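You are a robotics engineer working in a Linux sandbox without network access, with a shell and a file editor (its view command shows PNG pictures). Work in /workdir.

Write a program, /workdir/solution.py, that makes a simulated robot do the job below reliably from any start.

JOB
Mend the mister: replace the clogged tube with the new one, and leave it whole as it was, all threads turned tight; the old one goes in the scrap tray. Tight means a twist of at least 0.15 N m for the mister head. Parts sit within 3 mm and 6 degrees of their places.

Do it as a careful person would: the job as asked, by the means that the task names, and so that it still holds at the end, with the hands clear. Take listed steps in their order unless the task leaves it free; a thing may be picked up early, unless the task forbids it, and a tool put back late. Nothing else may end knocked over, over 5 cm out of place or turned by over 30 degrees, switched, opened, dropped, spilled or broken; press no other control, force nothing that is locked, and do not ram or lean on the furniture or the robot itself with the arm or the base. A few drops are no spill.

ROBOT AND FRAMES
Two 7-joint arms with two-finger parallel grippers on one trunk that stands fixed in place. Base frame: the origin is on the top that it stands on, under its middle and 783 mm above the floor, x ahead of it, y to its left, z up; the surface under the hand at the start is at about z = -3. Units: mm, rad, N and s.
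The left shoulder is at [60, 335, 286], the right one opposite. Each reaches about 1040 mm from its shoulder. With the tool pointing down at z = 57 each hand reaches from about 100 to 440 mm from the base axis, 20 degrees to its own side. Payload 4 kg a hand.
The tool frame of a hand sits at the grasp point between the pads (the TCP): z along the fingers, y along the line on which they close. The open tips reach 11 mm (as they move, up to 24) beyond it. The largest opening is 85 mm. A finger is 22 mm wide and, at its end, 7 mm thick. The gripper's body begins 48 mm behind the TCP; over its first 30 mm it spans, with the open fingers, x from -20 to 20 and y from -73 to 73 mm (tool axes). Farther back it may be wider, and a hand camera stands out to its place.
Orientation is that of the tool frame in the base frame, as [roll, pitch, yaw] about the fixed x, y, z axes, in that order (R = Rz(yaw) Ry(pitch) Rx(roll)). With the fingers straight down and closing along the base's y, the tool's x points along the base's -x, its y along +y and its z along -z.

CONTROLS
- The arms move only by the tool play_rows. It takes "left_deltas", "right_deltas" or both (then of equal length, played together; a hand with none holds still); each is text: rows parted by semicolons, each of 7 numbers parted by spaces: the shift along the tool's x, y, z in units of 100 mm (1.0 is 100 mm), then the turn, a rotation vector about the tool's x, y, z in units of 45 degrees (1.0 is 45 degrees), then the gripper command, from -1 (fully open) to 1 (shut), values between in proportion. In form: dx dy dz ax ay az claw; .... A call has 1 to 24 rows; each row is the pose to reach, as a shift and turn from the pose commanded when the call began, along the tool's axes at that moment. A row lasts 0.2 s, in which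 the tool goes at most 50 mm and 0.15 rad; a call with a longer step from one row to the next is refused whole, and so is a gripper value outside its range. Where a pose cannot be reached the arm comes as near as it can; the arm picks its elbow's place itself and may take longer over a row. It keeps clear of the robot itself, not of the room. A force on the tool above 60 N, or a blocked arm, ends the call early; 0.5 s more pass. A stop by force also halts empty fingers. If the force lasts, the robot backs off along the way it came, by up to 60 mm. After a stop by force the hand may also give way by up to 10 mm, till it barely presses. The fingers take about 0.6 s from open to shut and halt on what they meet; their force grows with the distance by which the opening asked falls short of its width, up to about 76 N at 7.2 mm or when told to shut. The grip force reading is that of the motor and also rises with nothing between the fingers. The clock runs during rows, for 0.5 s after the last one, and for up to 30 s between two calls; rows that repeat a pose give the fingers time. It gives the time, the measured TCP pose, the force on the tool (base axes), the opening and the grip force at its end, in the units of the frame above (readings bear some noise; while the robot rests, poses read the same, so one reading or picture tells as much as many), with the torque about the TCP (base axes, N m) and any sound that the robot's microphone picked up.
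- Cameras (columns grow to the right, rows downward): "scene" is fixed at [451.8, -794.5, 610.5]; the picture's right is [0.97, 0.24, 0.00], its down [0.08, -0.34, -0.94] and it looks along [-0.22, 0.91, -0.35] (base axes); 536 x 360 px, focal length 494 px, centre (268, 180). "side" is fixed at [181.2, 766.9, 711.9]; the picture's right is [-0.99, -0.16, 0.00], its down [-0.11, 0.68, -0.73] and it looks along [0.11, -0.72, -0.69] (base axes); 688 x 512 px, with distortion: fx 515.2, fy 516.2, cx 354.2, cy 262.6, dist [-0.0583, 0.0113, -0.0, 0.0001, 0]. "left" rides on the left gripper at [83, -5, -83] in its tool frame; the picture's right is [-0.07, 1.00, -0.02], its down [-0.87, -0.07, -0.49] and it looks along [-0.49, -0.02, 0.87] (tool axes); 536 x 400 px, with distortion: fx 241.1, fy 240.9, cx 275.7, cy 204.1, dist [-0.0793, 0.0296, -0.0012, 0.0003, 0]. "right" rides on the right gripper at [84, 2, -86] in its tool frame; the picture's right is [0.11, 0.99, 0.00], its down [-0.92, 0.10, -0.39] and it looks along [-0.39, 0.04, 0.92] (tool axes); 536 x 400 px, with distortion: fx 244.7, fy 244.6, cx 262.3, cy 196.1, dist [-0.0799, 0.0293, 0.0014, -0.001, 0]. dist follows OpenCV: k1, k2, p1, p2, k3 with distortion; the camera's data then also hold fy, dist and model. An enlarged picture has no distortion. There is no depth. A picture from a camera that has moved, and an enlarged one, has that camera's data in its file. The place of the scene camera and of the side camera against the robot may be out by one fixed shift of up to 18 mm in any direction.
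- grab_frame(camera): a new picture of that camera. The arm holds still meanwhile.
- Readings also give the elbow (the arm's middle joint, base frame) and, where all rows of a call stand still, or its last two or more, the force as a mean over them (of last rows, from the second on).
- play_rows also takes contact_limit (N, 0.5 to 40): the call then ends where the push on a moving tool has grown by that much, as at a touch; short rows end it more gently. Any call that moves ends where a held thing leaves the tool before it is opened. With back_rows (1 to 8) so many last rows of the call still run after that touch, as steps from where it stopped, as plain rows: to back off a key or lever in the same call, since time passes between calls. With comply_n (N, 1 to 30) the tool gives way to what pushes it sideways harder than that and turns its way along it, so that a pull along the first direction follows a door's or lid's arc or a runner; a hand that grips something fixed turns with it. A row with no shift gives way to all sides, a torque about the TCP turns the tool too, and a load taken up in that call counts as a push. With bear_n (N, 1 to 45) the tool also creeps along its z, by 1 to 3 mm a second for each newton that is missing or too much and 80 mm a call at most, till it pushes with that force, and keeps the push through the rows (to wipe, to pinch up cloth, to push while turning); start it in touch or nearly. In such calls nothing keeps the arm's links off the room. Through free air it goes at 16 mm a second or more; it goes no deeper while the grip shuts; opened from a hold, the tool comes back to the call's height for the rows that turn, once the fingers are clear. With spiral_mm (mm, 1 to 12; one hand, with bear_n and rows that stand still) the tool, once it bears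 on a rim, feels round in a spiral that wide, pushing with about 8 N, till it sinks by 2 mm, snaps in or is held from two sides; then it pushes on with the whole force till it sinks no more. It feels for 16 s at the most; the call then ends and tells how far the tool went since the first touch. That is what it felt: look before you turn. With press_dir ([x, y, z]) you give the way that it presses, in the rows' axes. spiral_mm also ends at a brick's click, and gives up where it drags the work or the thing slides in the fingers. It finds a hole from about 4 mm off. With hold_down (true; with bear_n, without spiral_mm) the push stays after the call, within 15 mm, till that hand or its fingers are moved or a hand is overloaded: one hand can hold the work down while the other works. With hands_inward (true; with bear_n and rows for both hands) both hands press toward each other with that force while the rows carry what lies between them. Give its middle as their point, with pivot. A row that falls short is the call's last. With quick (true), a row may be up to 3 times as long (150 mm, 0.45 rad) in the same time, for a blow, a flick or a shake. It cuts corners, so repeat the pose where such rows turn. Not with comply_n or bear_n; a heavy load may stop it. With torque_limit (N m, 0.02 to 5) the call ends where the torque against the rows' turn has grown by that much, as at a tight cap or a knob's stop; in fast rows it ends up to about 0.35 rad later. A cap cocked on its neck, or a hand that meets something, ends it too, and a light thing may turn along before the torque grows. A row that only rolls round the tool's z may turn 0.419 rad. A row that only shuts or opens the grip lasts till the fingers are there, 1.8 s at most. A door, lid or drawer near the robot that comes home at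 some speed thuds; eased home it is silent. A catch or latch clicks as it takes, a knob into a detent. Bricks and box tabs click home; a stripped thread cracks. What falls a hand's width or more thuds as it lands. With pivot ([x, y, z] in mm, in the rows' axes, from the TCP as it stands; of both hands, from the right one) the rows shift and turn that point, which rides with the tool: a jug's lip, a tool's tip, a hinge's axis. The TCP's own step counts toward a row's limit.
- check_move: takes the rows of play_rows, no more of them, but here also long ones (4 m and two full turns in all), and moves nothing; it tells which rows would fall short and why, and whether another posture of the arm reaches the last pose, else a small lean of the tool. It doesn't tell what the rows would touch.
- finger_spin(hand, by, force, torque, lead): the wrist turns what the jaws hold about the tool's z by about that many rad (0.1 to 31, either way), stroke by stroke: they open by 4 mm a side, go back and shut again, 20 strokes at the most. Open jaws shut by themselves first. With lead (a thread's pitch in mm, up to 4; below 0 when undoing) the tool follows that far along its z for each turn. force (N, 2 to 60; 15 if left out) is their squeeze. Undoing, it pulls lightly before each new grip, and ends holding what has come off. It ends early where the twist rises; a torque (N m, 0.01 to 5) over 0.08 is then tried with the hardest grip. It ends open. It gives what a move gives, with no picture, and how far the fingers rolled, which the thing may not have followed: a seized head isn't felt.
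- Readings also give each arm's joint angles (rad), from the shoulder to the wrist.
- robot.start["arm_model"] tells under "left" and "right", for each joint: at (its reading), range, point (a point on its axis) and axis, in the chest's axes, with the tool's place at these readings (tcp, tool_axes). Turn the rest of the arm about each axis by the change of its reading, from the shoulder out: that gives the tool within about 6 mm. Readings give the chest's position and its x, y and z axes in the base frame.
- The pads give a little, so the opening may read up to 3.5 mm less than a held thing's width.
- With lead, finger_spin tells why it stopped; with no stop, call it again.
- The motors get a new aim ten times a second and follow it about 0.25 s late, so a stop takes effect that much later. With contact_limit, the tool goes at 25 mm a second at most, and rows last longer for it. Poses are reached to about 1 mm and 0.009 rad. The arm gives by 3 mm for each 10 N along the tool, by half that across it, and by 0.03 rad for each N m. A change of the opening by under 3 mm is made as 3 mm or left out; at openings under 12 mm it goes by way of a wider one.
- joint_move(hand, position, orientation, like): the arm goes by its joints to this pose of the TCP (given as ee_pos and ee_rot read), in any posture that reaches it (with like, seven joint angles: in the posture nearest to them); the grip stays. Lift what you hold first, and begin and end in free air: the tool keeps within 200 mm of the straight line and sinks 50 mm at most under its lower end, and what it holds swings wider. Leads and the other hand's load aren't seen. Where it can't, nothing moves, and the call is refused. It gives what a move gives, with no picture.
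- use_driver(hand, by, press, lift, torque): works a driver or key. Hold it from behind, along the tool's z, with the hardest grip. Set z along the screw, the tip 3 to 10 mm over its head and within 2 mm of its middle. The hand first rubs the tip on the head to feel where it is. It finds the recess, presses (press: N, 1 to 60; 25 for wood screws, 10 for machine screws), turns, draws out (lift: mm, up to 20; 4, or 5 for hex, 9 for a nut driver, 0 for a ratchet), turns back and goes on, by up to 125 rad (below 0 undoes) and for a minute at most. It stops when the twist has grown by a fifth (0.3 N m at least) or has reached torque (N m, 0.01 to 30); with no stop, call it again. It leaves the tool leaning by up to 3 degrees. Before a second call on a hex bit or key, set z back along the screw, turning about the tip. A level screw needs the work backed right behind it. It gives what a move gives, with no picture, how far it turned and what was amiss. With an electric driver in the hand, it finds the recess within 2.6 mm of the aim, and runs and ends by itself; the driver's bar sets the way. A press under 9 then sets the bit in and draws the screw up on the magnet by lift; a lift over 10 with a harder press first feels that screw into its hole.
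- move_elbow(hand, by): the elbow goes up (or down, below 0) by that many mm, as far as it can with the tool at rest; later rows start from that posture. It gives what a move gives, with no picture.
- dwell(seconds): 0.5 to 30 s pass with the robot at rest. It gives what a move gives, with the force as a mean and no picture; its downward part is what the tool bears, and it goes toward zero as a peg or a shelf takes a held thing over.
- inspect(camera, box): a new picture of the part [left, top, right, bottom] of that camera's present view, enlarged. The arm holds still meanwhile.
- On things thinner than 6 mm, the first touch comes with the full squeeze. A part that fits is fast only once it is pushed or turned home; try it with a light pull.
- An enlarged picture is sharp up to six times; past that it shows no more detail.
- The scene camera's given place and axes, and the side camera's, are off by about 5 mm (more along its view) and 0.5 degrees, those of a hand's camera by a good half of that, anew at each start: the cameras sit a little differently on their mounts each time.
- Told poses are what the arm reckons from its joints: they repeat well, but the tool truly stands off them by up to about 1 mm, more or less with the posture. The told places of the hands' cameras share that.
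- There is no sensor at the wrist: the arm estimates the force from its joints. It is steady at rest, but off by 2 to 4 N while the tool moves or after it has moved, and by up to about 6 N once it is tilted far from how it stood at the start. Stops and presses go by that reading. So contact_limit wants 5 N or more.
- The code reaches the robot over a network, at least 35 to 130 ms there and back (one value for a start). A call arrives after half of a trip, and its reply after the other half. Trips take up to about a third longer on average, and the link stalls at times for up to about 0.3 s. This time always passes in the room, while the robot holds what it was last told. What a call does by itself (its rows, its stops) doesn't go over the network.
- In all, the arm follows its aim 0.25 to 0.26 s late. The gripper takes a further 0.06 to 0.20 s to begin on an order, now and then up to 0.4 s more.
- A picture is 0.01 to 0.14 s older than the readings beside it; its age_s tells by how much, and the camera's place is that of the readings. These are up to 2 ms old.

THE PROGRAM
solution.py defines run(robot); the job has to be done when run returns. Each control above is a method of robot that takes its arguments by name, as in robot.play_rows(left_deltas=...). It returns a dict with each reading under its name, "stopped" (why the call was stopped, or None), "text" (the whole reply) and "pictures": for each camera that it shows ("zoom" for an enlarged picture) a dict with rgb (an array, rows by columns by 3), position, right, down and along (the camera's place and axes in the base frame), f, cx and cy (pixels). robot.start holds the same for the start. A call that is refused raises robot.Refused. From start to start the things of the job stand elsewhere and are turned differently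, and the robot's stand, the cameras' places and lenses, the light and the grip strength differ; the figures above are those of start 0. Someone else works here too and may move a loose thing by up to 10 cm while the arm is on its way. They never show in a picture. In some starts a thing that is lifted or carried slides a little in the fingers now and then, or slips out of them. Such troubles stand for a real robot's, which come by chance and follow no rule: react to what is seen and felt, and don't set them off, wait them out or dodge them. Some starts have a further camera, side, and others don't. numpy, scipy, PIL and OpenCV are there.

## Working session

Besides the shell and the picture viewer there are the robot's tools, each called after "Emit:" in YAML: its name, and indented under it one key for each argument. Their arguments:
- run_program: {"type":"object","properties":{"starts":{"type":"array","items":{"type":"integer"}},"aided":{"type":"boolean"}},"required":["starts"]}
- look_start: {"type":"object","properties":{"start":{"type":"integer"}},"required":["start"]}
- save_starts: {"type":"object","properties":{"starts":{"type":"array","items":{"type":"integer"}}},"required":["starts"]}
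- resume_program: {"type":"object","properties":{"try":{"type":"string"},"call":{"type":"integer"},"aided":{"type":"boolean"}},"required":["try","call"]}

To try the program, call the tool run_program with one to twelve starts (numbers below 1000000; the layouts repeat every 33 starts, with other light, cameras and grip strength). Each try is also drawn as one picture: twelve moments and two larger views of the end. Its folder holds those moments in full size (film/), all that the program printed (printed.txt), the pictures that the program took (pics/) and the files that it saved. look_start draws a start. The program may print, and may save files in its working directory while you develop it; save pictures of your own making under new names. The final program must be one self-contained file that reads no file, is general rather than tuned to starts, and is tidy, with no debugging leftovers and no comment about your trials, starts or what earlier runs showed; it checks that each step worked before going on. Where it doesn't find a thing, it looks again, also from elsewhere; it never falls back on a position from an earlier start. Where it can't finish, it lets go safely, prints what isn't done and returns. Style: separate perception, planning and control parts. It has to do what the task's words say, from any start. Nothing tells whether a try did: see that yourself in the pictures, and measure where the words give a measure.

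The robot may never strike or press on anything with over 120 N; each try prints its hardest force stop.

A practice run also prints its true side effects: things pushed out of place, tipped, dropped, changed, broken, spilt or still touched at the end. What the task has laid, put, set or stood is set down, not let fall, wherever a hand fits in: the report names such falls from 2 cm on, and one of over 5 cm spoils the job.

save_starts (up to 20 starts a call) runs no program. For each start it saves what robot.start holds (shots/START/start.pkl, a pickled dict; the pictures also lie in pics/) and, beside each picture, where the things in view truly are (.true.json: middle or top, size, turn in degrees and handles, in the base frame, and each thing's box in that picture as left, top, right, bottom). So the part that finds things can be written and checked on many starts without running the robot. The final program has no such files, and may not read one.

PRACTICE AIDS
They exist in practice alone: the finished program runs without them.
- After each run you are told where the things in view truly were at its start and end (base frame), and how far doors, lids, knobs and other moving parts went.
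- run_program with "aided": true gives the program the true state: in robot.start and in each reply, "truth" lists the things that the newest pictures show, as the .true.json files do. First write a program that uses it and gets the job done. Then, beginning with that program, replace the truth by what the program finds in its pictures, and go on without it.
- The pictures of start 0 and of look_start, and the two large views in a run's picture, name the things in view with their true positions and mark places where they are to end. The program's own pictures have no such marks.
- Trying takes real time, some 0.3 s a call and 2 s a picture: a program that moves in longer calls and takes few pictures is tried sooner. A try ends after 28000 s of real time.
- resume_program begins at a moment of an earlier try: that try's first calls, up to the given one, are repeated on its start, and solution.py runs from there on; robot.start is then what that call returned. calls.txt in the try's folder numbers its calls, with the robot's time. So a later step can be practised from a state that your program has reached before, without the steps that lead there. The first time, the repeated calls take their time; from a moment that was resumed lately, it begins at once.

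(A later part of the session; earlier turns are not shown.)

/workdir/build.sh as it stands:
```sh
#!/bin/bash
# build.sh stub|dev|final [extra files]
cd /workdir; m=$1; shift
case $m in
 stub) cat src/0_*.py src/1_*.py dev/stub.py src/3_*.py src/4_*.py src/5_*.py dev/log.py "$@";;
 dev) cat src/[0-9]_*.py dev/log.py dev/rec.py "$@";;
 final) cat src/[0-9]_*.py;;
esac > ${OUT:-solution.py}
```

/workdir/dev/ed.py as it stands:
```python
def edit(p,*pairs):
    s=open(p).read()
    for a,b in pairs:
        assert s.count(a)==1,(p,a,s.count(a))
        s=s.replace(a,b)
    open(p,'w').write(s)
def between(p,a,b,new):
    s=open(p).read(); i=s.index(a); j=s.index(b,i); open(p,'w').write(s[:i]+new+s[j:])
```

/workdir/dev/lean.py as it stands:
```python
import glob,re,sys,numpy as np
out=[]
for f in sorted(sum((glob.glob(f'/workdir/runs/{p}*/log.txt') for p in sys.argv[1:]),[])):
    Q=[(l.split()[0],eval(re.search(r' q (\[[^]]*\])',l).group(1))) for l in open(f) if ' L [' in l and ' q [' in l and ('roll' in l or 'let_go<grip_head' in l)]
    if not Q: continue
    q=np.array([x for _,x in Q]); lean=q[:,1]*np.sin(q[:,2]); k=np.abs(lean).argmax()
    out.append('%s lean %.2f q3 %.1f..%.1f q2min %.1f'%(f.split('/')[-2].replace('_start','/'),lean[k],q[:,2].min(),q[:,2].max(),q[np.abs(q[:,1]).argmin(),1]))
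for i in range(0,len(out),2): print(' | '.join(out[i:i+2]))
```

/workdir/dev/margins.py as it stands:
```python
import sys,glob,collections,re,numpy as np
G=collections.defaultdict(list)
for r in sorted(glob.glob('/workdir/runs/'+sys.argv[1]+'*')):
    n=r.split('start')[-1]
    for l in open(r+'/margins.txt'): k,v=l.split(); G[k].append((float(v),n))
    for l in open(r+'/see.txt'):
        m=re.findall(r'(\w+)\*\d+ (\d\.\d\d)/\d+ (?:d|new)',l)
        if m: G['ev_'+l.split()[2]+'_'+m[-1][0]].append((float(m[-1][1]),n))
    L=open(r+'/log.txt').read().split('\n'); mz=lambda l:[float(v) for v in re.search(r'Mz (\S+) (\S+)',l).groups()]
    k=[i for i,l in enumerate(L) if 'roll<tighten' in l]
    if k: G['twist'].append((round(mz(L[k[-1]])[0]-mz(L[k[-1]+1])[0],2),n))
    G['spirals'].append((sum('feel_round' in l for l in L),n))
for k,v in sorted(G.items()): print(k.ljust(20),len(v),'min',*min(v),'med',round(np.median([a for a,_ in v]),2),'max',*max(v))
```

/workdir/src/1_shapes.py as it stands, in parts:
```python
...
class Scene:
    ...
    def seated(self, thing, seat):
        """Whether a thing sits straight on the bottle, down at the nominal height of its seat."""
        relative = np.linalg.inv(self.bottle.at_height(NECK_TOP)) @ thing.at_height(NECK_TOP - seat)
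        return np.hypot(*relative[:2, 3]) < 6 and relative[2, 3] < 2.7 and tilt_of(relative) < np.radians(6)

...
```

Emit:
run_program:
  starts: [5026,3013,5051,5057]

```text
start 5026: the program ran to its end; ended at 532 s after 254 calls; force stops 0; side effects: none; picture: runs/033_start5026/film.png
truly, at the start (base frame, mm): mister bottle middle [258.0, 158.0, 57.0], turned 140.0 degrees; new tube middle [283.0, 333.0, 67.0], turned 167.0 degrees; mister head middle [245.0, 161.0, 133.0], turned -13.0 degrees; scrap top [183.0, 311.0, 2.0], turned -90.0 degrees; lint roller middle [347.0, 662.0, 140.0], turned -94.0 degrees; iron rest middle [291.0, -103.0, 10.0], turned -83.0 degrees; lid middle [583.0, 702.0, 382.0], turned -92.0 degrees; tube holder middle [283.0, 333.0, 37.0], turned -117.0 degrees; peg basket middle [439.0, 764.0, 578.0], turned -83.0 degrees; laundry detergent middle [583.0, 702.0, 257.0], turned -92.0 degrees; cream shawl middle [605.0, -254.0, 83.0], its own corners [[466.0, -114.0, 81.0], [499.0, -421.0, 81.0], [504.0, -418.0, 87.0], [471.0, -115.0, 87.0]], 28% lying open; white napkin middle [520.0, 238.0, -2.0], its own corners [[309.0, 392.0, -1.0], [369.0, 50.0, -2.0], [709.0, 96.0, -1.0], [650.0, 438.0, -1.0]], 100% lying open; maroon wrap middle [584.0, -274.0, 63.0], its own corners [[451.0, -115.0, 59.0], [492.0, -473.0, 60.0], [496.0, -466.0, 64.0], [456.0, -117.0, 64.0]], 29% lying open; scrap tray middle [183.0, 311.0, 12.0], turned -90.0 degrees; green scarf middle [579.0, -272.0, 50.0], its own corners [[445.0, -115.0, 47.0], [484.0, -459.0, 48.0], [489.0, -456.0, 50.0], [451.0, -116.0, 49.0]], 28% lying open
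truly, at the end (base frame, mm): mister bottle middle [257.0, 158.0, 57.0], turned 143.0 degrees; new tube middle [256.0, 159.0, 71.0], turned -103.0 degrees; mister head middle [244.0, 163.0, 132.0], turned -24.0 degrees; clogged tube middle [170.0, 320.0, 11.0], turned -66.0 degrees; scrap top [183.0, 311.0, 2.0], turned -90.0 degrees; iron rest middle [291.0, -103.0, 10.0], turned -83.0 degrees; scrap tray middle [183.0, 311.0, 12.0], turned -90.0 degrees; tube holder middle [283.0, 332.0, 37.0], turned -117.0 degrees; white napkin middle [520.0, 238.0, -1.0], its own corners [[309.0, 392.0, -1.0], [369.0, 50.0, -2.0], [709.0, 96.0, -1.0], [650.0, 437.0, -1.0]], 100% lying open
The mister head came tight at 0.74 N m.
Done: the new tube is in, the head is tight and the clogged tube lies in the scrap tray.

start 3013: the program ran to its end; ended at 556 s after 274 calls; force stops 0; side effects: none; picture: runs/033_start3013/film.png
truly, at the start (base frame, mm): mister bottle middle [258.0, 158.0, 57.0], turned 140.0 degrees; new tube middle [283.0, 333.0, 67.0], turned 167.0 degrees; mister head middle [245.0, 161.0, 133.0], turned -13.0 degrees; scrap top [183.0, 311.0, 2.0], turned -90.0 degrees; tube holder middle [283.0, 333.0, 37.0], turned -117.0 degrees; lint roller middle [347.0, 662.0, 140.0], turned -94.0 degrees; scrap tray middle [183.0, 311.0, 12.0], turned -90.0 degrees; iron rest middle [291.0, -103.0, 10.0], turned -83.0 degrees; white napkin middle [520.0, 238.0, -2.0], its own corners [[309.0, 392.0, -1.0], [369.0, 50.0, -2.0], [709.0, 96.0, -1.0], [650.0, 438.0, -1.0]], 100% lying open; cream shawl middle [605.0, -254.0, 83.0], its own corners [[466.0, -114.0, 81.0], [499.0, -421.0, 81.0], [504.0, -418.0, 87.0], [471.0, -115.0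, 87.0]], 28% lying open
truly, at the end (base frame, mm): mister bottle middle [258.0, 155.0, 57.0], turned 149.0 degrees; new tube middle [258.0, 155.0, 71.0], turned -92.0 degrees; mister head middle [245.0, 160.0, 132.0], turned -20.0 degrees; clogged tube middle [187.0, 320.0, 11.0], turned -178.0 degrees; scrap top [183.0, 311.0, 2.0], turned -90.0 degrees; iron rest middle [291.0, -103.0, 10.0], turned -83.0 degrees; tube holder middle [283.0, 332.0, 37.0], turned -117.0 degrees; scrap tray middle [183.0, 311.0, 12.0], turned -90.0 degrees; white napkin middle [520.0, 238.0, -2.0], its own corners [[309.0, 392.0, -1.0], [369.0, 50.0, -2.0], [709.0, 96.0, -1.0], [650.0, 438.0, -1.0]], 100% lying open
The mister head came tight at 0.77 N m.
Done: the new tube is in, the head is tight and the clogged tube lies in the scrap tray.

start 5051: the program ran to its end; ended at 402 s after 200 calls; force stops 0; side effects: none; picture: runs/033_start5051/film.png
truly, at the start (base frame, mm): mister bottle middle [312.0, 206.0, 63.0], turned -137.0 degrees; new tube middle [275.0, 397.0, 74.0], turned -55.0 degrees; mister head middle [312.0, 192.0, 146.0], turned 89.0 degrees; scrap top [202.0, 367.0, 3.0], turned -86.0 degrees; lint roller middle [358.0, 704.0, 142.0], turned -69.0 degrees; tube holder middle [275.0, 397.0, 42.0], turned -71.0 degrees; peg basket middle [463.0, 817.0, 586.0], turned -84.0 degrees; iron rest middle [301.0, -48.0, 12.0], turned -84.0 degrees; laundry detergent middle [585.0, 796.0, 259.0], turned -139.0 degrees
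truly, at the end (base frame, mm): mister bottle middle [312.0, 207.0, 63.0], turned -138.0 degrees; new tube middle [312.0, 207.0, 78.0], turned -109.0 degrees; mister head middle [308.0, 220.0, 144.0], turned -76.0 degrees; clogged tube middle [202.0, 375.0, 13.0], turned -163.0 degrees; scrap top [202.0, 367.0, 3.0], turned -86.0 degrees; iron rest middle [301.0, -48.0, 12.0], turned -84.0 degrees; scrap tray middle [202.0, 367.0, 15.0], turned -86.0 degrees; tube holder middle [275.0, 397.0, 42.0], turned -71.0 degrees; white napkin middle [535.0, 290.0, 0.0], its own corners [[327.0, 447.0, 0.0], [380.0, 104.0, 0.0], [721.0, 144.0, 1.0], [668.0, 487.0, 0.0]], 100% lying open
The mister head came tight at 0.64 N m.
Done: the new tube is in, the head is tight and the clogged tube lies in the scrap tray.

start 5057: the program ran to its end; ended at 498 s after 268 calls; force stops 0; side effects: none; picture: runs/033_start5057/film.png
truly, at the start (base frame, mm): mister bottle middle [213.0, 90.0, 55.0], turned -149.0 degrees; new tube middle [316.0, 243.0, 66.0], turned -37.0 degrees; mister head middle [224.0, 97.0, 131.0], turned -149.0 degrees; scrap top [188.0, 308.0, -1.0], turned -86.0 degrees; tube holder middle [316.0, 243.0, 35.0], turned -63.0 degrees; lint roller middle [451.0, 633.0, 137.0], turned -131.0 degrees; scrap tray middle [188.0, 308.0, 10.0], turned -86.0 degrees; white napkin middle [529.0, 169.0, -5.0], its own corners [[345.0, 354.0, -4.0], [350.0, 7.0, -5.0], [693.0, -2.0, -4.0], [689.0, 345.0, -4.0]], 100% lying open; iron rest middle [267.0, -154.0, 8.0], turned -89.0 degrees; laundry detergent middle [626.0, 551.0, 254.0], turned -136.0 degrees
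truly, at the end (base frame, mm): mister bottle middle [213.0, 91.0, 55.0], turned -149.0 degrees; new tube middle [213.0, 91.0, 70.0], turned -88.0 degrees; mister head middle [202.0, 83.0, 132.0], turned 34.0 degrees; clogged tube middle [185.0, 327.0, 8.0], turned 2.0 degrees; scrap top [188.0, 308.0, -1.0], turned -86.0 degrees; iron rest middle [267.0, -154.0, 8.0], turned -89.0 degrees; tube holder middle [316.0, 243.0, 35.0], turned -63.0 degrees; scrap tray middle [188.0, 308.0, 10.0], turned -86.0 degrees; white napkin middle [529.0, 169.0, -5.0], its own corners [[345.0, 354.0, -4.0], [350.0, 7.0, -5.0], [693.0, -2.0, -4.0], [689.0, 345.0, -4.0]], 100% lying open
The mister head came tight at 0.94 N m.
Done: the new tube is in, the head is tight and the clogged tube lies in the scrap tray.
```

```bash
cd /workdir && python dev/lean.py 033; grep -l "leant\|hardest press" runs/02[4-9]*/log.txt runs/03*/log.txt; for r in runs/033_*; do echo $r; grep -o "\['[^]]*\]$" $r/log.txt | grep -v "stopped in row\|went since" | sort | uniq -c | cut -c1-200; done; grep "joint" runs/033_start3013/log.txt | grep ' L \[' | tail -22 | sed -e 's/<[a-z_<0-9]*//; s/ F .* q / q /; s/, / /g' | cut -c1-120; python dev/margins.py 033 | cut -c1-200
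```

```text
033/3013 lean -0.14 q3 -0.8..0.5 q2min -0.0 | 033/5026 lean -0.13 q3 -0.7..0.5 q2min -0.0
033/5051 lean -0.10 q3 -0.5..0.5 q2min -0.0 | 033/5057 lean -0.14 q3 -0.8..0.6 q2min 0.0
runs/030_start5026/log.txt
runs/033_start3013
runs/033_start5026
runs/033_start5051
runs/033_start5057
61 t 130.8 joint move_joints [] L [255.5 159.8 237.9] q [1.0 -0.0 0.2 2.1 0.0 1.0 2.6]  
74 t 151.7 joint move_joints [] L [272.4 43.0 319.8] q [1.0 -0.1 0.2 2.0 -0.2 0.9 0.6]  
75 t 158.3 joint move_joints [] L [255.9 159.1 239.1] q [0.9 -0.0 0.2 2.1 0.0 1.0 2.6]  
86 t 177.1 joint move_joints [] L [365.6 210.2 236.0] q [0.9 -0.0 0.4 2.2 0.2 0.8 -0.5]  
87 t 179.2 joint move_joints [] L [324.8 230.9 103.8] q [0.4 0.3 0.0 2.3 -0.0 0.5 -0.3]  
109 t 215.2 joint move_joints [] L [261.2 181.1 266.8] q [0.3 0.3 -0.0 1.8 -0.2 1.5 0.7]  
110 t 219.4 joint move_joints [] L [245.0 244.5 160.0] q [0.7 0.4 -0.2 2.1 0.3 1.2 2.0]  
111 t 222.3 joint move_joints [] L [180.0 242.7 113.5] q [1.1 0.6 -0.3 2.3 0.5 1.1 2.7]  
126 t 243.8 joint move_joints [] L [297.6 306.9 206.8] q [0.4 0.2 0.0 2.1 0.2 1.2 0.5]  
157 t 296.6 joint move_joints [] L [324.1 231.1 122.6] q [0.3 0.3 -0.1 2.3 0.0 0.6 2.8]  
190 t 360.5 joint move_joints [] L [246.9 210.1 254.6] q [0.4 -0.1 -0.1 2.2 -0.1 1.1 1.2]  
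191 t 366.2 joint move_joints [] L [256.8 157.8 237.9] q [0.5 -0.0 -0.2 2.1 -0.0 1.1 -0.5]  
201 t 391.1 joint move_joints [] L [307.3 172.7 306.6] q [0.4 -0.2 -0.2 2.0 0.0 1.1 0.2]  
202 t 393.8 joint move_joints [] L [254.8 158.7 236.5] q [0.6 -0.0 -0.1 2.1 -0.0 1.0 -0.5]  
212 t 416.3 joint move_joints [] L [253.0 142.1 283.5] q [0.6 -0.1 -0.1 2.1 -0.0 1.1 0.3]  
213 t 419.5 joint move_joints [] L [255.2 159.4 235.2] q [0.5 -0.0 -0.2 2.1 -0.0 1.0 -0.5]  
225 t 449.2 joint move_joints [] L [311.4 208.9 198.0] q [0.4 0.1 -0.1 2.1 0.1 0.9 1.7]  
226 t 456.5 joint move_joints [] L [255.2 157.0 234.2] q [0.5 -0.0 -0.2 2.1 0.0 1.0 -0.5]  
238 t 489.6 joint move_joints [] L [249.3 185.1 258.7] q [0.4 -0.1 -0.2 2.1 -0.0 1.2 0.7]  
239 t 494.0 joint move_joints [] L [255.8 156.7 232.8] q [0.4 -0.0 -0.3 2.1 -0.0 1.0 -0.5]  
251 t 527.2 joint move_joints [] L [286.1 179.0 311.8] q [0.2 -0.1 -0.3 2.0 -0.0 1.2 1.1]  
252 t 532.6 joint move_joints [] L [256.5 154.5 230.5] q [0.5 0.0 -0.2 2.1 0.0 1.0 -0.6]  
ev_check_clo         4 min 0.54 5057 med 0.59 max 0.67 5026
ev_check_head        8 min 0.43 5051 med 0.5 max 0.62 3013
ev_check_new         4 min 0.42 5057 med 0.49 max 0.52 5051
ev_locat_bottle      16 min 0.47 5051 med 0.57 max 0.67 5057
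ev_locat_clo         12 min 0.45 5051 med 0.57 max 0.69 3013
ev_locat_head        61 min 0.47 5051 med 0.61 max 0.72 5026
ev_locat_holder      4 min 0.45 5051 med 0.59 max 0.7 5057
ev_locat_mister      4 min 0.46 3013 med 0.48 max 0.51 5051
ev_locat_new         12 min 0.38 5051 med 0.6 max 0.68 5057
ev_locat_tray        8 min 0.58 5057 med 0.64 max 0.69 5051
gripoff_bot          4 min 0.3 5051 med 0.35 max 0.5 5026
gripoff_clo          4 min 0.5 5026 med 0.65 max 0.9 3013
gripoff_mis          45 min 0.0 5026 med 0.3 max 1.2 5026
gripoff_new          4 min 0.4 5026 med 0.45 max 1.3 3013
lower10_mis          4 min -2.5 5057 med -1.85 max -1.2 3013
lower1_clo           4 min -1.2 5057 med -0.7 max -0.6 5026
lower4_mis           4 min 0.8 5057 med 3.65 max 9.2 3013
lower4_new           4 min -0.1 3013 med -0.05 max 0.9 5051
seated10_tilt        4 min 0.0 3013 med 0.05 max 0.2 5057
seated10_xy          4 min 0.3 3013 med 0.45 max 1.2 5051
seated10_z           4 min -0.5 5026 med 0.0 max 0.7 3013
seated115_tilt       4 min 0.1 5026 med 0.15 max 0.6 3013
seated115_xy         4 min 0.6 5051 med 1.35 max 5.6 3013
seated115_z          4 min -0.4 5051 med -0.05 max 0.5 3013
seated124_tilt       4 min 0.0 3013 med 0.0 max 0.0 5057
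seated124_xy         4 min 0.2 5057 med 0.5 max 0.8 5026
seated124_z          4 min -8.8 5057 med -7.55 max -4.9 3013
spirals              4 min 0 5026 med 0.5 max 1 5051
tray                 58 min 10.1 5026 med 10.9 max 13.5 3013
twist                4 min 0.72 5051 med 0.86 max 0.89 3013
width_bot            4 min -4.3 5026 med -3.45 max -2.8 5051
width_clo            4 min -0.5 3013 med -0.25 max 0.1 5026
width_mis            45 min -0.4 5057 med -0.1 max 0.2 3013
width_new            4 min -0.5 3013 med -0.4 max 0.0 5057
```

```bash
cd /workdir && python - <<'E'
import sys; sys.path.insert(0,'dev')
from ed import *
edit('src/1_shapes.py',("np.hypot(*relative[:2, 3]) < 6 and relative[2, 3] < 2.7","np.hypot(*relative[:2, 3]) < 11 and relative[2, 3] < 2.7"))
E
./build.sh dev && grep -n "< 2.7" solution.py
```

```text
311:        return np.hypot(*relative[:2, 3]) < 11 and relative[2, 3] < 2.7 and tilt_of(relative) < np.radians(6)
```

Emit:
run_program:
  starts: [5027,5028,5029,5030,5031,5032,5033,5034,5035,5036,5037]

```text
start 5027: the program ran to its end; ended at 510 s after 241 calls; force stops 0; side effects: none; picture: runs/034_start5027/film.png
truly, at the start (base frame, mm): mister bottle middle [282.0, 56.0, 58.0], turned 180.0 degrees; new tube middle [217.0, 157.0, 69.0], turned -95.0 degrees; mister head middle [296.0, 56.0, 136.0], turned 180.0 degrees; scrap top [200.0, 293.0, 0.0], turned -79.0 degrees; lid middle [538.0, 599.0, 380.0], turned -111.0 degrees; lint roller middle [324.0, 649.0, 139.0], turned -70.0 degrees; laundry detergent middle [538.0, 599.0, 255.0], turned -111.0 degrees; iron rest middle [307.0, -150.0, 9.0], turned -91.0 degrees; tube holder middle [218.0, 157.0, 37.0], turned -95.0 degrees; white napkin middle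 [523.0, 199.0, -4.0], its own corners [[323.0, 367.0, -3.0], [359.0, 22.0, -4.0], [701.0, 44.0, -3.0], [667.0, 389.0, -3.0]], 100% lying open; scrap tray middle [200.0, 293.0, 12.0], turned -79.0 degrees; cream shawl middle [573.0, -298.0, 81.0], its own corners [[444.0, -148.0, 79.0], [456.0, -457.0, 79.0], [461.0, -455.0, 85.0], [449.0, -150.0, 85.0]], 28% lying open; maroon wrap middle [551.0, -317.0, 61.0], its own corners [[430.0, -149.0, 57.0], [445.0, -509.0, 58.0], [450.0, -502.0, 62.0], [435.0, -151.0, 62.0]], 29% lying open; green scarf middle [546.0, -314.0, 48.0], its own corners [[424.0, -149.0, 45.0], [438.0, -494.0, 46.0], [444.0, -491.0, 48.0], [429.0, -150.0, 47.0]], 28% lying open
truly, at the end (base frame, mm): mister bottle middle [282.0, 56.0, 58.0], turned 169.0 degrees; new tube middle [282.0, 57.0, 73.0], turned -74.0 degrees; mister head middle [285.0, 43.0, 136.0], turned 100.0 degrees; clogged tube middle [208.0, 311.0, 10.0], turned -165.0 degrees; scrap top [200.0, 293.0, 0.0], turned -79.0 degrees; iron rest middle [307.0, -150.0, 9.0], turned -91.0 degrees; tube holder middle [218.0, 158.0, 37.0], turned -95.0 degrees; white napkin middle [523.0, 199.0, -4.0], its own corners [[323.0, 367.0, -3.0], [359.0, 22.0, -4.0], [701.0, 44.0, -3.0], [667.0, 389.0, -3.0]], 100% lying open; scrap tray middle [200.0, 293.0, 12.0], turned -79.0 degrees; green scarf middle [546.0, -314.0, 48.0], its own corners [[424.0, -149.0, 45.0], [438.0, -494.0, 46.0], [444.0, -491.0, 48.0], [429.0, -150.0, 47.0]], 28% lying open; maroon wrap middle [551.0, -317.0, 61.0], its own corners [[430.0, -149.0, 57.0], [445.0, -509.0, 58.0], [450.0, -502.0, 62.0], [435.0, -151.0, 62.0]], 29% lying open; cream shawl middle [573.0, -298.0, 81.0], its own corners [[444.0,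 -148.0, 79.0], [456.0, -457.0, 79.0], [461.0, -455.0, 85.0], [449.0, -150.0, 85.0]], 28% lying open; striped towel middle [565.0, -315.0, 34.0], its own corners [[429.0, -143.0, 30.0], [444.0, -497.0, 31.0], [449.0, -497.0, 37.0], [434.0, -145.0, 36.0]], 27% lying open; navy towel middle [576.0, -304.0, 10.0], its own corners [[444.0, -135.0, 6.0], [460.0, -480.0, 6.0], [465.0, -480.0, 13.0], [449.0, -137.0, 13.0]], 28% lying open
The mister head came tight at 0.63 N m.
Done: the new tube is in, the head is tight and the clogged tube lies in the scrap tray.

start 5028: the program ran to its end; ended at 487 s after 258 calls; force stops 0; side effects: none; picture: runs/034_start5028/film.png
truly, at the start (base frame, mm): mister bottle middle [340.0, 203.0, 63.0], turned 152.0 degrees; new tube middle [346.0, 411.0, 75.0], turned 52.0 degrees; mister head middle [352.0, 196.0, 146.0], turned 152.0 degrees; scrap top [248.0, 372.0, 2.0], turned -89.0 degrees; iron rest middle [304.0, -53.0, 12.0], turned -93.0 degrees; tube holder middle [346.0, 411.0, 42.0], turned -82.0 degrees; lid middle [702.0, 646.0, 383.0], turned -97.0 degrees; cream shawl middle [586.0, -256.0, 83.0], its own corners [[474.0, -94.0, 81.0], [453.0, -402.0, 82.0], [458.0, -400.0, 87.0], [478.0, -96.0, 87.0]], 28% lying open; maroon wrap middle [562.0, -272.0, 64.0], its own corners [[459.0, -93.0, 59.0], [437.0, -452.0, 60.0], [443.0, -446.0, 65.0], [464.0, -95.0, 64.0]], 29% lying open; green scarf middle [557.0, -269.0, 51.0], its own corners [[453.0, -92.0, 48.0], [432.0, -437.0, 49.0], [437.0, -435.0, 51.0], [459.0, -94.0, 50.0]], 28% lying open; scrap tray middle [248.0, 372.0, 14.0], turned -89.0 degrees; white napkin middle [588.0, 244.0, -1.0], its own corners [[407.0, 431.0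, -1.0], [406.0, 84.0, -1.0], [749.0, 70.0, 0.0], [751.0, 417.0, -1.0]], 100% lying open
truly, at the end (base frame, mm): mister bottle middle [340.0, 203.0, 63.0], turned 150.0 degrees; new tube middle [340.0, 202.0, 79.0], turned 9.0 degrees; mister head middle [353.0, 208.0, 146.0], turned -159.0 degrees; clogged tube middle [236.0, 381.0, 13.0], turned -175.0 degrees; scrap top [248.0, 372.0, 2.0], turned -89.0 degrees; iron rest middle [304.0, -53.0, 12.0], turned -93.0 degrees; scrap tray middle [248.0, 372.0, 14.0], turned -89.0 degrees; tube holder middle [346.0, 411.0, 42.0], turned -82.0 degrees; white napkin middle [588.0, 244.0, -1.0], its own corners [[407.0, 431.0, -1.0], [406.0, 84.0, -1.0], [749.0, 70.0, 0.0], [751.0, 417.0, -1.0]], 100% lying open
The mister head came tight at 0.62 N m.
Done: the new tube is in, the head is tight and the clogged tube lies in the scrap tray.

start 5029: the program ran to its end; ended at 478 s after 247 calls; force stops 0; side effects: none; picture: runs/034_start5029/film.png
truly, at the start (base frame, mm): mister bottle middle [284.0, 157.0, 64.0], turned -171.0 degrees; new tube middle [347.0, 313.0, 76.0], turned 162.0 degrees; mister head middle [298.0, 160.0, 147.0], turned -171.0 degrees; scrap top [259.0, 322.0, 3.0], turned -105.0 degrees; tube holder middle [347.0, 312.0, 43.0], turned -138.0 degrees; iron rest middle [263.0, -122.0, 11.0], turned -99.0 degrees; lint roller middle [528.0, 688.0, 144.0], turned -79.0 degrees; white napkin middle [575.0, 145.0, 0.0], its own corners [[414.0, 350.0, 0.0], [379.0, 5.0, -1.0], [718.0, -44.0, 0.0], [755.0, 301.0, 0.0]], 100% lying open; laundry detergent middle [674.0, 584.0, 258.0], turned -105.0 degrees; scrap tray middle [259.0, 322.0, 13.0], turned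 -105.0 degrees; peg basket middle [640.0, 673.0, 583.0], turned -99.0 degrees
truly, at the end (base frame, mm): mister bottle middle [283.0, 157.0, 64.0], turned -163.0 degrees; new tube middle [283.0, 157.0, 80.0], turned 157.0 degrees; mister head middle [275.0, 169.0, 147.0], turned -55.0 degrees; clogged tube middle [267.0, 329.0, 13.0], turned 164.0 degrees; scrap top [259.0, 322.0, 3.0], turned -105.0 degrees; iron rest middle [263.0, -122.0, 11.0], turned -99.0 degrees; tube holder middle [347.0, 313.0, 43.0], turned -138.0 degrees; scrap tray middle [259.0, 322.0, 13.0], turned -105.0 degrees; white napkin middle [575.0, 145.0, 0.0], its own corners [[414.0, 350.0, 0.0], [379.0, 5.0, -1.0], [718.0, -44.0, 0.0], [755.0, 301.0, 0.0]], 100% lying open
The mister head came tight at 0.97 N m.
Done: the new tube is in, the head is tight and the clogged tube lies in the scrap tray.

start 5030: the program ran to its end; ended at 404 s after 211 calls; force stops 0; side effects: none; picture: runs/034_start5030/film.png
truly, at the start (base frame, mm): mister bottle middle [323.0, -6.0, 58.0], turned -162.0 degrees; new tube middle [380.0, 119.0, 69.0], turned -90.0 degrees; mister head middle [316.0, -17.0, 135.0], turned 58.0 degrees; scrap top [246.0, 253.0, 3.0], turned -85.0 degrees; tube holder middle [380.0, 119.0, 39.0], turned -90.0 degrees; scrap tray middle [246.0, 253.0, 14.0], turned -85.0 degrees; iron rest middle [249.0, -195.0, 13.0], turned -102.0 degrees; lint roller middle [570.0, 573.0, 141.0], turned -76.0 degrees; lid middle [701.0, 488.0, 383.0], turned -104.0 degrees; laundry detergent middle [701.0, 488.0, 258.0], turned -104.0 degrees; white napkin middle [573.0, 58.0, 0.0], its own corners [[421.0, 270.0, 0.0], [371.0, -74.0, -1.0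], [708.0, -137.0, 0.0], [759.0, 207.0, 0.0]], 100% lying open; cream shawl middle [499.0, -436.0, 84.0], its own corners [[412.0, -260.0, 82.0], [347.0, -562.0, 82.0], [352.0, -560.0, 88.0], [416.0, -262.0, 88.0]], 28% lying open
truly, at the end (base frame, mm): mister bottle middle [323.0, -7.0, 58.0], turned -165.0 degrees; new tube middle [323.0, -7.0, 73.0], turned -114.0 degrees; mister head middle [322.0, 7.0, 134.0], turned -86.0 degrees; clogged tube middle [257.0, 266.0, 12.0], turned -171.0 degrees; scrap top [246.0, 253.0, 3.0], turned -85.0 degrees; iron rest middle [249.0, -195.0, 13.0], turned -102.0 degrees; tube holder middle [380.0, 119.0, 39.0], turned -90.0 degrees; white napkin middle [573.0, 58.0, 0.0], its own corners [[421.0, 270.0, 0.0], [371.0, -74.0, -1.0], [708.0, -137.0, 0.0], [759.0, 207.0, 0.0]], 100% lying open; scrap tray middle [246.0, 253.0, 14.0], turned -85.0 degrees; green scarf middle [469.0, -445.0, 51.0], its own corners [[392.0, -255.0, 48.0], [321.0, -593.0, 49.0], [327.0, -591.0, 51.0], [397.0, -257.0, 51.0]], 28% lying open; cream shawl middle [499.0, -436.0, 84.0], its own corners [[412.0, -260.0, 82.0], [347.0, -562.0, 82.0], [352.0, -560.0, 88.0], [416.0, -262.0, 88.0]], 28% lying open; maroon wrap middle [474.0, -449.0, 64.0], its own corners [[397.0, -256.0, 60.0], [324.0, -609.0, 61.0], [330.0, -604.0, 66.0], [402.0, -259.0, 65.0]], 29% lying open; striped towel middle [488.0, -450.0, 37.0], its own corners [[398.0, -250.0, 33.0], [326.0, -597.0, 34.0], [331.0, -598.0, 40.0], [403.0, -253.0, 39.0]], 27% lying open; navy towel middle [501.0, -443.0, 13.0], its own corners [[414.0, -247.0, 9.0], [345.0, -584.0, 9.0], [350.0, -586.0, 16.0], [419.0, -250.0, 16.0]], 28% lying open
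The mister head came tight at 0.92 N m.
Done: the new tube is in, the head is tight and the clogged tube lies in the scrap tray.

start 5031: the program ran to its end; ended at 34 s after 22 calls; force stops 1, the hardest at 63 N; side effects: pressed on rack with the arm or base; picture: runs/034_start5031/film.png
truly, at the start (base frame, mm): mister bottle middle [280.0, 70.0, 58.0], turned -154.0 degrees; new tube middle [292.0, 201.0, 69.0], turned 23.0 degrees; mister head middle [268.0, 76.0, 138.0], turned -26.0 degrees; scrap top [212.0, 307.0, 0.0], turned -88.0 degrees; lint roller middle [407.0, 606.0, 141.0], turned -75.0 degrees; tube holder middle [292.0, 201.0, 37.0], turned -110.0 degrees; white napkin middle [543.0, 152.0, -4.0], its own corners [[368.0, 345.0, -4.0], [356.0, -2.0, -4.0], [699.0, -27.0, -3.0], [711.0, 320.0, -3.0]], 100% lying open; iron rest middle [262.0, -151.0, 8.0], turned -89.0 degrees
truly, at the end (base frame, mm): mister bottle middle [280.0, 70.0, 58.0], turned -154.0 degrees; new tube middle [292.0, 201.0, 69.0], turned 23.0 degrees; mister head middle [268.0, 76.0, 138.0], turned -26.0 degrees; scrap top [212.0, 307.0, 0.0], turned -88.0 degrees; lint roller middle [407.0, 606.0, 141.0], turned -75.0 degrees; iron rest middle [262.0, -151.0, 8.0], turned -89.0 degrees; tube holder middle [292.0, 201.0, 37.0], turned -110.0 degrees; laundry detergent middle [634.0, 591.0, 255.0], turned -109.0 degrees; scrap tray middle [212.0, 307.0, 12.0], turned -88.0 degrees; peg basket middle [570.0, 683.0, 577.0], turned -95.0 degrees; white napkin middle [543.0, 152.0, -4.0], its own corners [[368.0, 345.0, -4.0], [356.0, -2.0, -4.0], [699.0, -27.0, -3.0], [711.0, 320.0, -3.0]], 100% lying open; cream shawl middle [525.0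, -348.0, 81.0], its own corners [[418.0, -182.0, 78.0], [388.0, -490.0, 79.0], [393.0, -488.0, 85.0], [423.0, -185.0, 84.0]], 28% lying open; maroon wrap middle [501.0, -363.0, 61.0], its own corners [[404.0, -181.0, 56.0], [371.0, -540.0, 57.0], [376.0, -533.0, 62.0], [408.0, -183.0, 62.0]], 29% lying open
Trying to find the things: the left arm was stopped (stopped (left hand): the arm was blocked; the commanded pose is now the measured one).
Trying to find the things: the left arm was stopped (stopped (left hand): the arm was blocked (hand on something outside); the commanded pose is now the measured one).
Trying to find the things: the left arm was stopped (stopped (left hand): the arm was blocked (hand on something outside); the commanded pose is now the measured one).
Trying to find the things: the left arm was stopped (stopped (left hand): the arm was blocked (hand on something outside); the commanded pose is now the measured one).
Trying to find the things: the left arm was stopped (stopped (left hand): the arm was blocked (hand on something outside); the commanded pose is now the measured one).
Trying to find the things: the left arm was stopped (stopped (left hand): the arm was blocked (hand on something outside); the commanded pose is now the measured one).
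The hands are not clear: the left arm was stopped (stopped (left hand): the force on the tool passed its limit at 63 N (the readings are from after the stop); the commanded pose is now the measured one).
Not done: find the things; hold the bottle; take the head off; put the clogged tube in the scrap tray; put the new tube in; screw the head on tight; leave the mister standing.

start 5032: the program ran to its end; ended at 481 s after 241 calls; force stops 0; side effects: none; picture: runs/034_start5032/film.png
truly, at the start (base frame, mm): mister bottle middle [366.0, 131.0, 62.0], turned -176.0 degrees; new tube middle [348.0, 202.0, 74.0], turned -76.0 degrees; mister head middle [374.0, 143.0, 149.0], turned -123.0 degrees; scrap top [237.0, 279.0, -3.0], turned -92.0 degrees; tube holder middle [348.0, 202.0, 40.0], turned -96.0 degrees; iron rest middle [356.0, -176.0, 6.0], turned -93.0 degrees; white napkin middle [574.0, 166.0, -6.0], its own corners [[382.0, 342.0, -6.0], [403.0, -5.0, -6.0], [746.0, 3.0, -5.0], [726.0, 349.0, -5.0]], 100% lying open; lint roller middle [427.0, 620.0, 138.0], turned -65.0 degrees; scrap tray middle [237.0, 279.0, 8.0], turned -92.0 degrees; peg basket middle [552.0, 697.0, 579.0], turned -90.0 degrees
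truly, at the end (base frame, mm): mister bottle middle [366.0, 131.0, 62.0], turned -174.0 degrees; new tube middle [366.0, 130.0, 79.0], turned -82.0 degrees; mister head middle [350.0, 133.0, 149.0], turned -6.0 degrees; clogged tube middle [249.0, 280.0, 8.0], turned -179.0 degrees; scrap top [237.0, 279.0, -3.0], turned -92.0 degrees; tube holder middle [348.0, 202.0, 40.0], turned -96.0 degrees; iron rest middle [356.0, -176.0, 6.0], turned -93.0 degrees; white napkin middle [574.0, 166.0, -6.0], its own corners [[382.0, 342.0, -5.0], [403.0, -5.0, -6.0], [746.0, 3.0, -5.0], [726.0, 349.0, -5.0]], 100% lying open; scrap tray middle [237.0, 279.0, 8.0], turned -92.0 degrees; cream shawl middle [604.0, -333.0, 79.0], its own corners [[482.0, -178.0, 76.0], [480.0, -487.0, 77.0], [485.0, -485.0, 83.0], [486.0, -180.0, 82.0]], 28% lying open
The mister head came tight at 0.85 N m.
Done: the new tube is in, the head is tight and the clogged tube lies in the scrap tray.

start 5033: the program ran to its end; ended at 553 s after 275 calls; force stops 0; side effects: none; picture: runs/034_start5033/film.png
truly, at the start (base frame, mm): mister bottle middle [299.0, 72.0, 58.0], turned 151.0 degrees; new tube middle [379.0, 151.0, 69.0], turned 168.0 degrees; mister head middle [311.0, 66.0, 138.0], turned 151.0 degrees; scrap top [282.0, 256.0, -1.0], turned -99.0 degrees; tube holder middle [379.0, 151.0, 37.0], turned -94.0 degrees; scrap tray middle [282.0, 256.0, 10.0], turned -99.0 degrees; lint roller middle [535.0, 557.0, 138.0], turned -31.0 degrees; iron rest middle [278.0, -183.0, 8.0], turned -98.0 degrees; white napkin middle [584.0, 92.0, -5.0], its own corners [[418.0, 293.0, -5.0], [391.0, -53.0, -5.0], [732.0, -93.0, -4.0], [760.0, 253.0, -4.0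]], 100% lying open
truly, at the end (base frame, mm): mister bottle middle [298.0, 71.0, 58.0], turned 160.0 degrees; new tube middle [298.0, 72.0, 73.0], turned 158.0 degrees; mister head middle [286.0, 78.0, 138.0], turned -28.0 degrees; clogged tube middle [283.0, 265.0, 9.0], turned 175.0 degrees; scrap top [282.0, 256.0, -1.0], turned -99.0 degrees; tube holder middle [379.0, 151.0, 37.0], turned -94.0 degrees; iron rest middle [278.0, -183.0, 8.0], turned -98.0 degrees; scrap tray middle [282.0, 256.0, 10.0], turned -99.0 degrees; white napkin middle [584.0, 92.0, -5.0], its own corners [[418.0, 293.0, -5.0], [391.0, -53.0, -5.0], [732.0, -93.0, -4.0], [760.0, 253.0, -4.0]], 100% lying open
The mister head came tight at 0.63 N m.
Done: the new tube is in, the head is tight and the clogged tube lies in the scrap tray.

start 5034: the program ran to its end; ended at 574 s after 309 calls; force stops 0; side effects: none; picture: runs/034_start5034/film.png
truly, at the start (base frame, mm): mister bottle middle [290.0, 220.0, 54.0], turned 139.0 degrees; new tube middle [330.0, 321.0, 65.0], turned -90.0 degrees; mister head middle [300.0, 211.0, 132.0], turned 139.0 degrees; scrap top [247.0, 376.0, -4.0], turned -81.0 degrees; lid middle [630.0, 645.0, 377.0], turned -67.0 degrees; lint roller middle [487.0, 665.0, 135.0], turned -106.0 degrees; laundry detergent middle [630.0, 645.0, 252.0], turned -67.0 degrees; tube holder middle [330.0, 321.0, 34.0], turned -114.0 degrees; iron rest middle [247.0, -61.0, 5.0], turned -97.0 degrees; scrap tray middle [247.0, 376.0, 7.0], turned -81.0 degrees; white napkin middle [549.0, 218.0, -7.0], its own corners [[381.0, 416.0, -7.0], [358.0, 70.0, -7.0], [699.0, 34.0, -6.0], [723.0, 380.0, -6.0]], 100% lying open
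truly, at the end (base frame, mm): mister bottle middle [290.0, 220.0, 54.0], turned 139.0 degrees; new tube middle [290.0, 220.0, 69.0], turned -112.0 degrees; mister head middle [289.0, 206.0, 132.0], turned 88.0 degrees; clogged tube middle [246.0, 381.0, 6.0], turned -168.0 degrees; scrap top [247.0, 376.0, -4.0], turned -81.0 degrees; tube holder middle [330.0, 321.0, 34.0], turned -114.0 degrees; iron rest middle [247.0, -61.0, 5.0], turned -97.0 degrees; scrap tray middle [247.0, 376.0, 7.0], turned -81.0 degrees; white napkin middle [549.0, 218.0, -7.0], its own corners [[381.0, 416.0, -6.0], [358.0, 70.0, -7.0], [699.0, 34.0, -6.0], [723.0, 380.0, -6.0]], 100% lying open
The mister head came tight at 0.77 N m.
Done: the new tube is in, the head is tight and the clogged tube lies in the scrap tray.

start 5035: the program ran to its end; ended at 500 s after 239 calls; force stops 0; side effects: none; picture: runs/034_start5035/film.png
truly, at the start (base frame, mm): mister bottle middle [301.0, 110.0, 62.0], turned 179.0 degrees; new tube middle [280.0, 357.0, 73.0], turned 75.0 degrees; mister head middle [288.0, 114.0, 143.0], turned -17.0 degrees; scrap top [192.0, 357.0, 3.0], turned -94.0 degrees; tube holder middle [280.0, 357.0, 41.0], turned -101.0 degrees; lint roller middle [477.0, 731.0, 141.0], turned -130.0 degrees; iron rest middle [275.0, -78.0, 12.0], turned -90.0 degrees; scrap tray middle [192.0, 357.0, 15.0], turned -94.0 degrees; laundry detergent middle [605.0, 705.0, 258.0], turned -112.0 degrees
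truly, at the end (base frame, mm): mister bottle middle [302.0, 110.0, 62.0], turned 168.0 degrees; new tube middle [302.0, 110.0, 77.0], turned 12.0 degrees; mister head middle [288.0, 110.0, 141.0], turned -2.0 degrees; clogged tube middle [202.0, 368.0, 13.0], turned 175.0 degrees; scrap top [192.0, 357.0, 3.0], turned -94.0 degrees; iron rest middle [275.0, -78.0, 12.0], turned -90.0 degrees; tube holder middle [280.0, 357.0, 41.0], turned -101.0 degrees; white napkin middle [540.0, 236.0, 0.0], its own corners [[348.0, 412.0, 0.0], [369.0, 66.0, -1.0], [712.0, 73.0, 0.0], [692.0, 419.0, 0.0]], 100% lying open; scrap tray middle [192.0, 357.0, 15.0], turned -94.0 degrees; green scarf middle [542.0, -278.0, 51.0], its own corners [[427.0, -107.0, 48.0], [427.0, -453.0, 49.0], [432.0, -450.0, 51.0], [432.0, -109.0, 50.0]], 28% lying open; maroon wrap middle [547.0, -281.0, 64.0], its own corners [[433.0, -108.0, 60.0], [433.0, -468.0, 61.0], [438.0, -461.0, 65.0], [438.0, -110.0, 65.0]], 29% lying open; cream shawl middle [570.0, -262.0, 84.0], its own corners [[447.0, -108.0, 82.0], [446.0, -417.0, 82.0], [451.0, -415.0, 88.0], [452.0, -110.0, 88.0]], 28% lying open; striped towel middle [561.0, -279.0, 37.0], its own corners [[432.0, -102.0, 33.0], [433.0, -456.0, 34.0], [438.0, -456.0, 40.0], [438.0, -104.0, 39.0]], 27% lying open; navy towel middle [573.0, -269.0, 13.0], its own corners [[447.0, -95.0, 9.0], [449.0, -439.0, 9.0], [454.0, -440.0, 16.0], [453.0, -97.0, 16.0]], 28% lying open
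The mister head came tight at 0.60 N m.
Done: the new tube is in, the head is tight and the clogged tube lies in the scrap tray.

start 5036: the program ran to its end; ended at 442 s after 216 calls; force stops 0; side effects: none; picture: runs/034_start5036/film.png
truly, at the start (base frame, mm): mister bottle middle [256.0, 4.0, 58.0], turned 169.0 degrees; new tube middle [354.0, 153.0, 70.0], turned -79.0 degrees; mister head middle [270.0, 1.0, 139.0], turned 169.0 degrees; scrap top [235.0, 269.0, -2.0], turned -94.0 degrees; tube holder middle [354.0, 153.0, 37.0], turned -79.0 degrees; scrap tray middle [235.0, 269.0, 9.0], turned -94.0 degrees; iron rest middle [256.0, -174.0, 7.0], turned -97.0 degrees
truly, at the end (base frame, mm): mister bottle middle [255.0, 3.0, 58.0], turned 174.0 degrees; new tube middle [255.0, 4.0, 74.0], turned -115.0 degrees; mister head middle [268.0, 10.0, 139.0], turned -151.0 degrees; clogged tube middle [233.0, 278.0, 8.0], turned 180.0 degrees; scrap top [235.0, 269.0, -2.0], turned -94.0 degrees; iron rest middle [256.0, -174.0, 7.0], turned -97.0 degrees; tube holder middle [354.0, 153.0, 37.0], turned -79.0 degrees; scrap tray middle [235.0, 269.0, 9.0], turned -94.0 degrees; white napkin middle [557.0, 106.0, -5.0], its own corners [[388.0, 304.0, -5.0], [367.0, -42.0, -5.0], [708.0, -77.0, -4.0], [731.0, 269.0, -5.0]], 100% lying open; green scarf middle [496.0, -404.0, 47.0], its own corners [[403.0, -221.0, 43.0], [361.0, -564.0, 44.0], [367.0, -562.0, 46.0], [408.0, -223.0, 46.0]], 28% lying open; maroon wrap middle [501.0, -408.0, 60.0], its own corners [[409.0, -222.0, 55.0], [366.0, -580.0, 56.0], [371.0, -574.0, 61.0], [413.0, -225.0, 60.0]], 29% lying open; cream shawl middle [526.0, -392.0, 79.0],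 its own corners [[423.0, -224.0, 77.0], [384.0, -531.0, 78.0], [390.0, -529.0, 83.0], [428.0, -227.0, 83.0]], 28% lying open; striped towel middle [515.0, -408.0, 32.0], its own corners [[409.0, -216.0, 28.0], [367.0, -568.0, 29.0], [372.0, -569.0, 35.0], [414.0, -219.0, 34.0]], 27% lying open; navy towel middle [528.0, -399.0, 8.0], its own corners [[425.0, -211.0, 5.0], [384.0, -553.0, 4.0], [390.0, -555.0, 11.0], [430.0, -214.0, 12.0]], 28% lying open
The mister head came tight at 1.00 N m.
Done: the new tube is in, the head is tight and the clogged tube lies in the scrap tray.

start 5037: the program ran to its end; ended at 542 s after 258 calls; force stops 0; side effects: none; picture: runs/034_start5037/film.png
truly, at the start (base frame, mm): mister bottle middle [281.0, 67.0, 61.0], turned 180.0 degrees; new tube middle [313.0, 213.0, 74.0], turned -168.0 degrees; mister head middle [292.0, 77.0, 148.0], turned -137.0 degrees; scrap top [203.0, 306.0, -3.0], turned -79.0 degrees; tube holder middle [313.0, 213.0, 39.0], turned -55.0 degrees; iron rest middle [314.0, -114.0, 7.0], turned -84.0 degrees; scrap tray middle [203.0, 306.0, 8.0], turned -79.0 degrees; white napkin middle [543.0, 226.0, -6.0], its own corners [[333.0, 381.0, -6.0], [391.0, 38.0, -6.0], [732.0, 83.0, -5.0], [675.0, 425.0, -5.0]], 100% lying open; lid middle [546.0, 706.0, 378.0], turned -89.0 degrees; lint roller middle [396.0, 737.0, 135.0], turned -99.0 degrees
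truly, at the end (base frame, mm): mister bottle middle [281.0, 67.0, 61.0], turned 176.0 degrees; new tube middle [281.0, 67.0, 78.0], turned 162.0 degrees; mister head middle [267.0, 64.0, 147.0], turned 12.0 degrees; clogged tube middle [207.0, 307.0, 8.0], turned 17.0 degrees; scrap top [203.0, 306.0, -3.0], turned -79.0 degrees; iron rest middle [314.0, -114.0, 7.0], turned -84.0 degrees; tube holder middle [313.0, 213.0, 39.0], turned -55.0 degrees; scrap tray middle [203.0, 306.0, 8.0], turned -79.0 degrees; white napkin middle [543.0, 226.0, -6.0], its own corners [[333.0, 381.0, -6.0], [391.0, 38.0, -6.0], [732.0, 83.0, -5.0], [675.0, 425.0, -5.0]], 100% lying open; green scarf middle [600.0, -284.0, 46.0], its own corners [[468.0, -127.0, 43.0], [505.0, -470.0, 44.0], [510.0, -468.0, 46.0], [473.0, -128.0, 45.0]], 28% lying open; maroon wrap middle [606.0, -287.0, 59.0], its own corners [[474.0, -127.0, 55.0], [513.0, -485.0, 55.0], [517.0, -478.0, 60.0], [478.0, -129.0, 60.0]], 29% lying open; cream shawl middle [626.0, -266.0, 79.0], its own corners [[488.0, -126.0, 76.0], [520.0, -433.0, 77.0], [524.0, -430.0, 83.0], [493.0, -127.0, 82.0]], 28% lying open; striped towel middle [619.0, -284.0, 32.0], its own corners [[472.0, -121.0, 28.0], [511.0, -473.0, 29.0], [516.0, -473.0, 34.0], [478.0, -123.0, 34.0]], 27% lying open; navy towel middle [630.0, -272.0, 7.0], its own corners [[486.0, -113.0, 4.0], [525.0, -455.0, 4.0], [530.0, -455.0, 11.0], [492.0, -114.0, 11.0]], 28% lying open
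The mister head came tight at 0.75 N m.
Done: the new tube is in, the head is tight and the clogged tube lies in the scrap tray.
```

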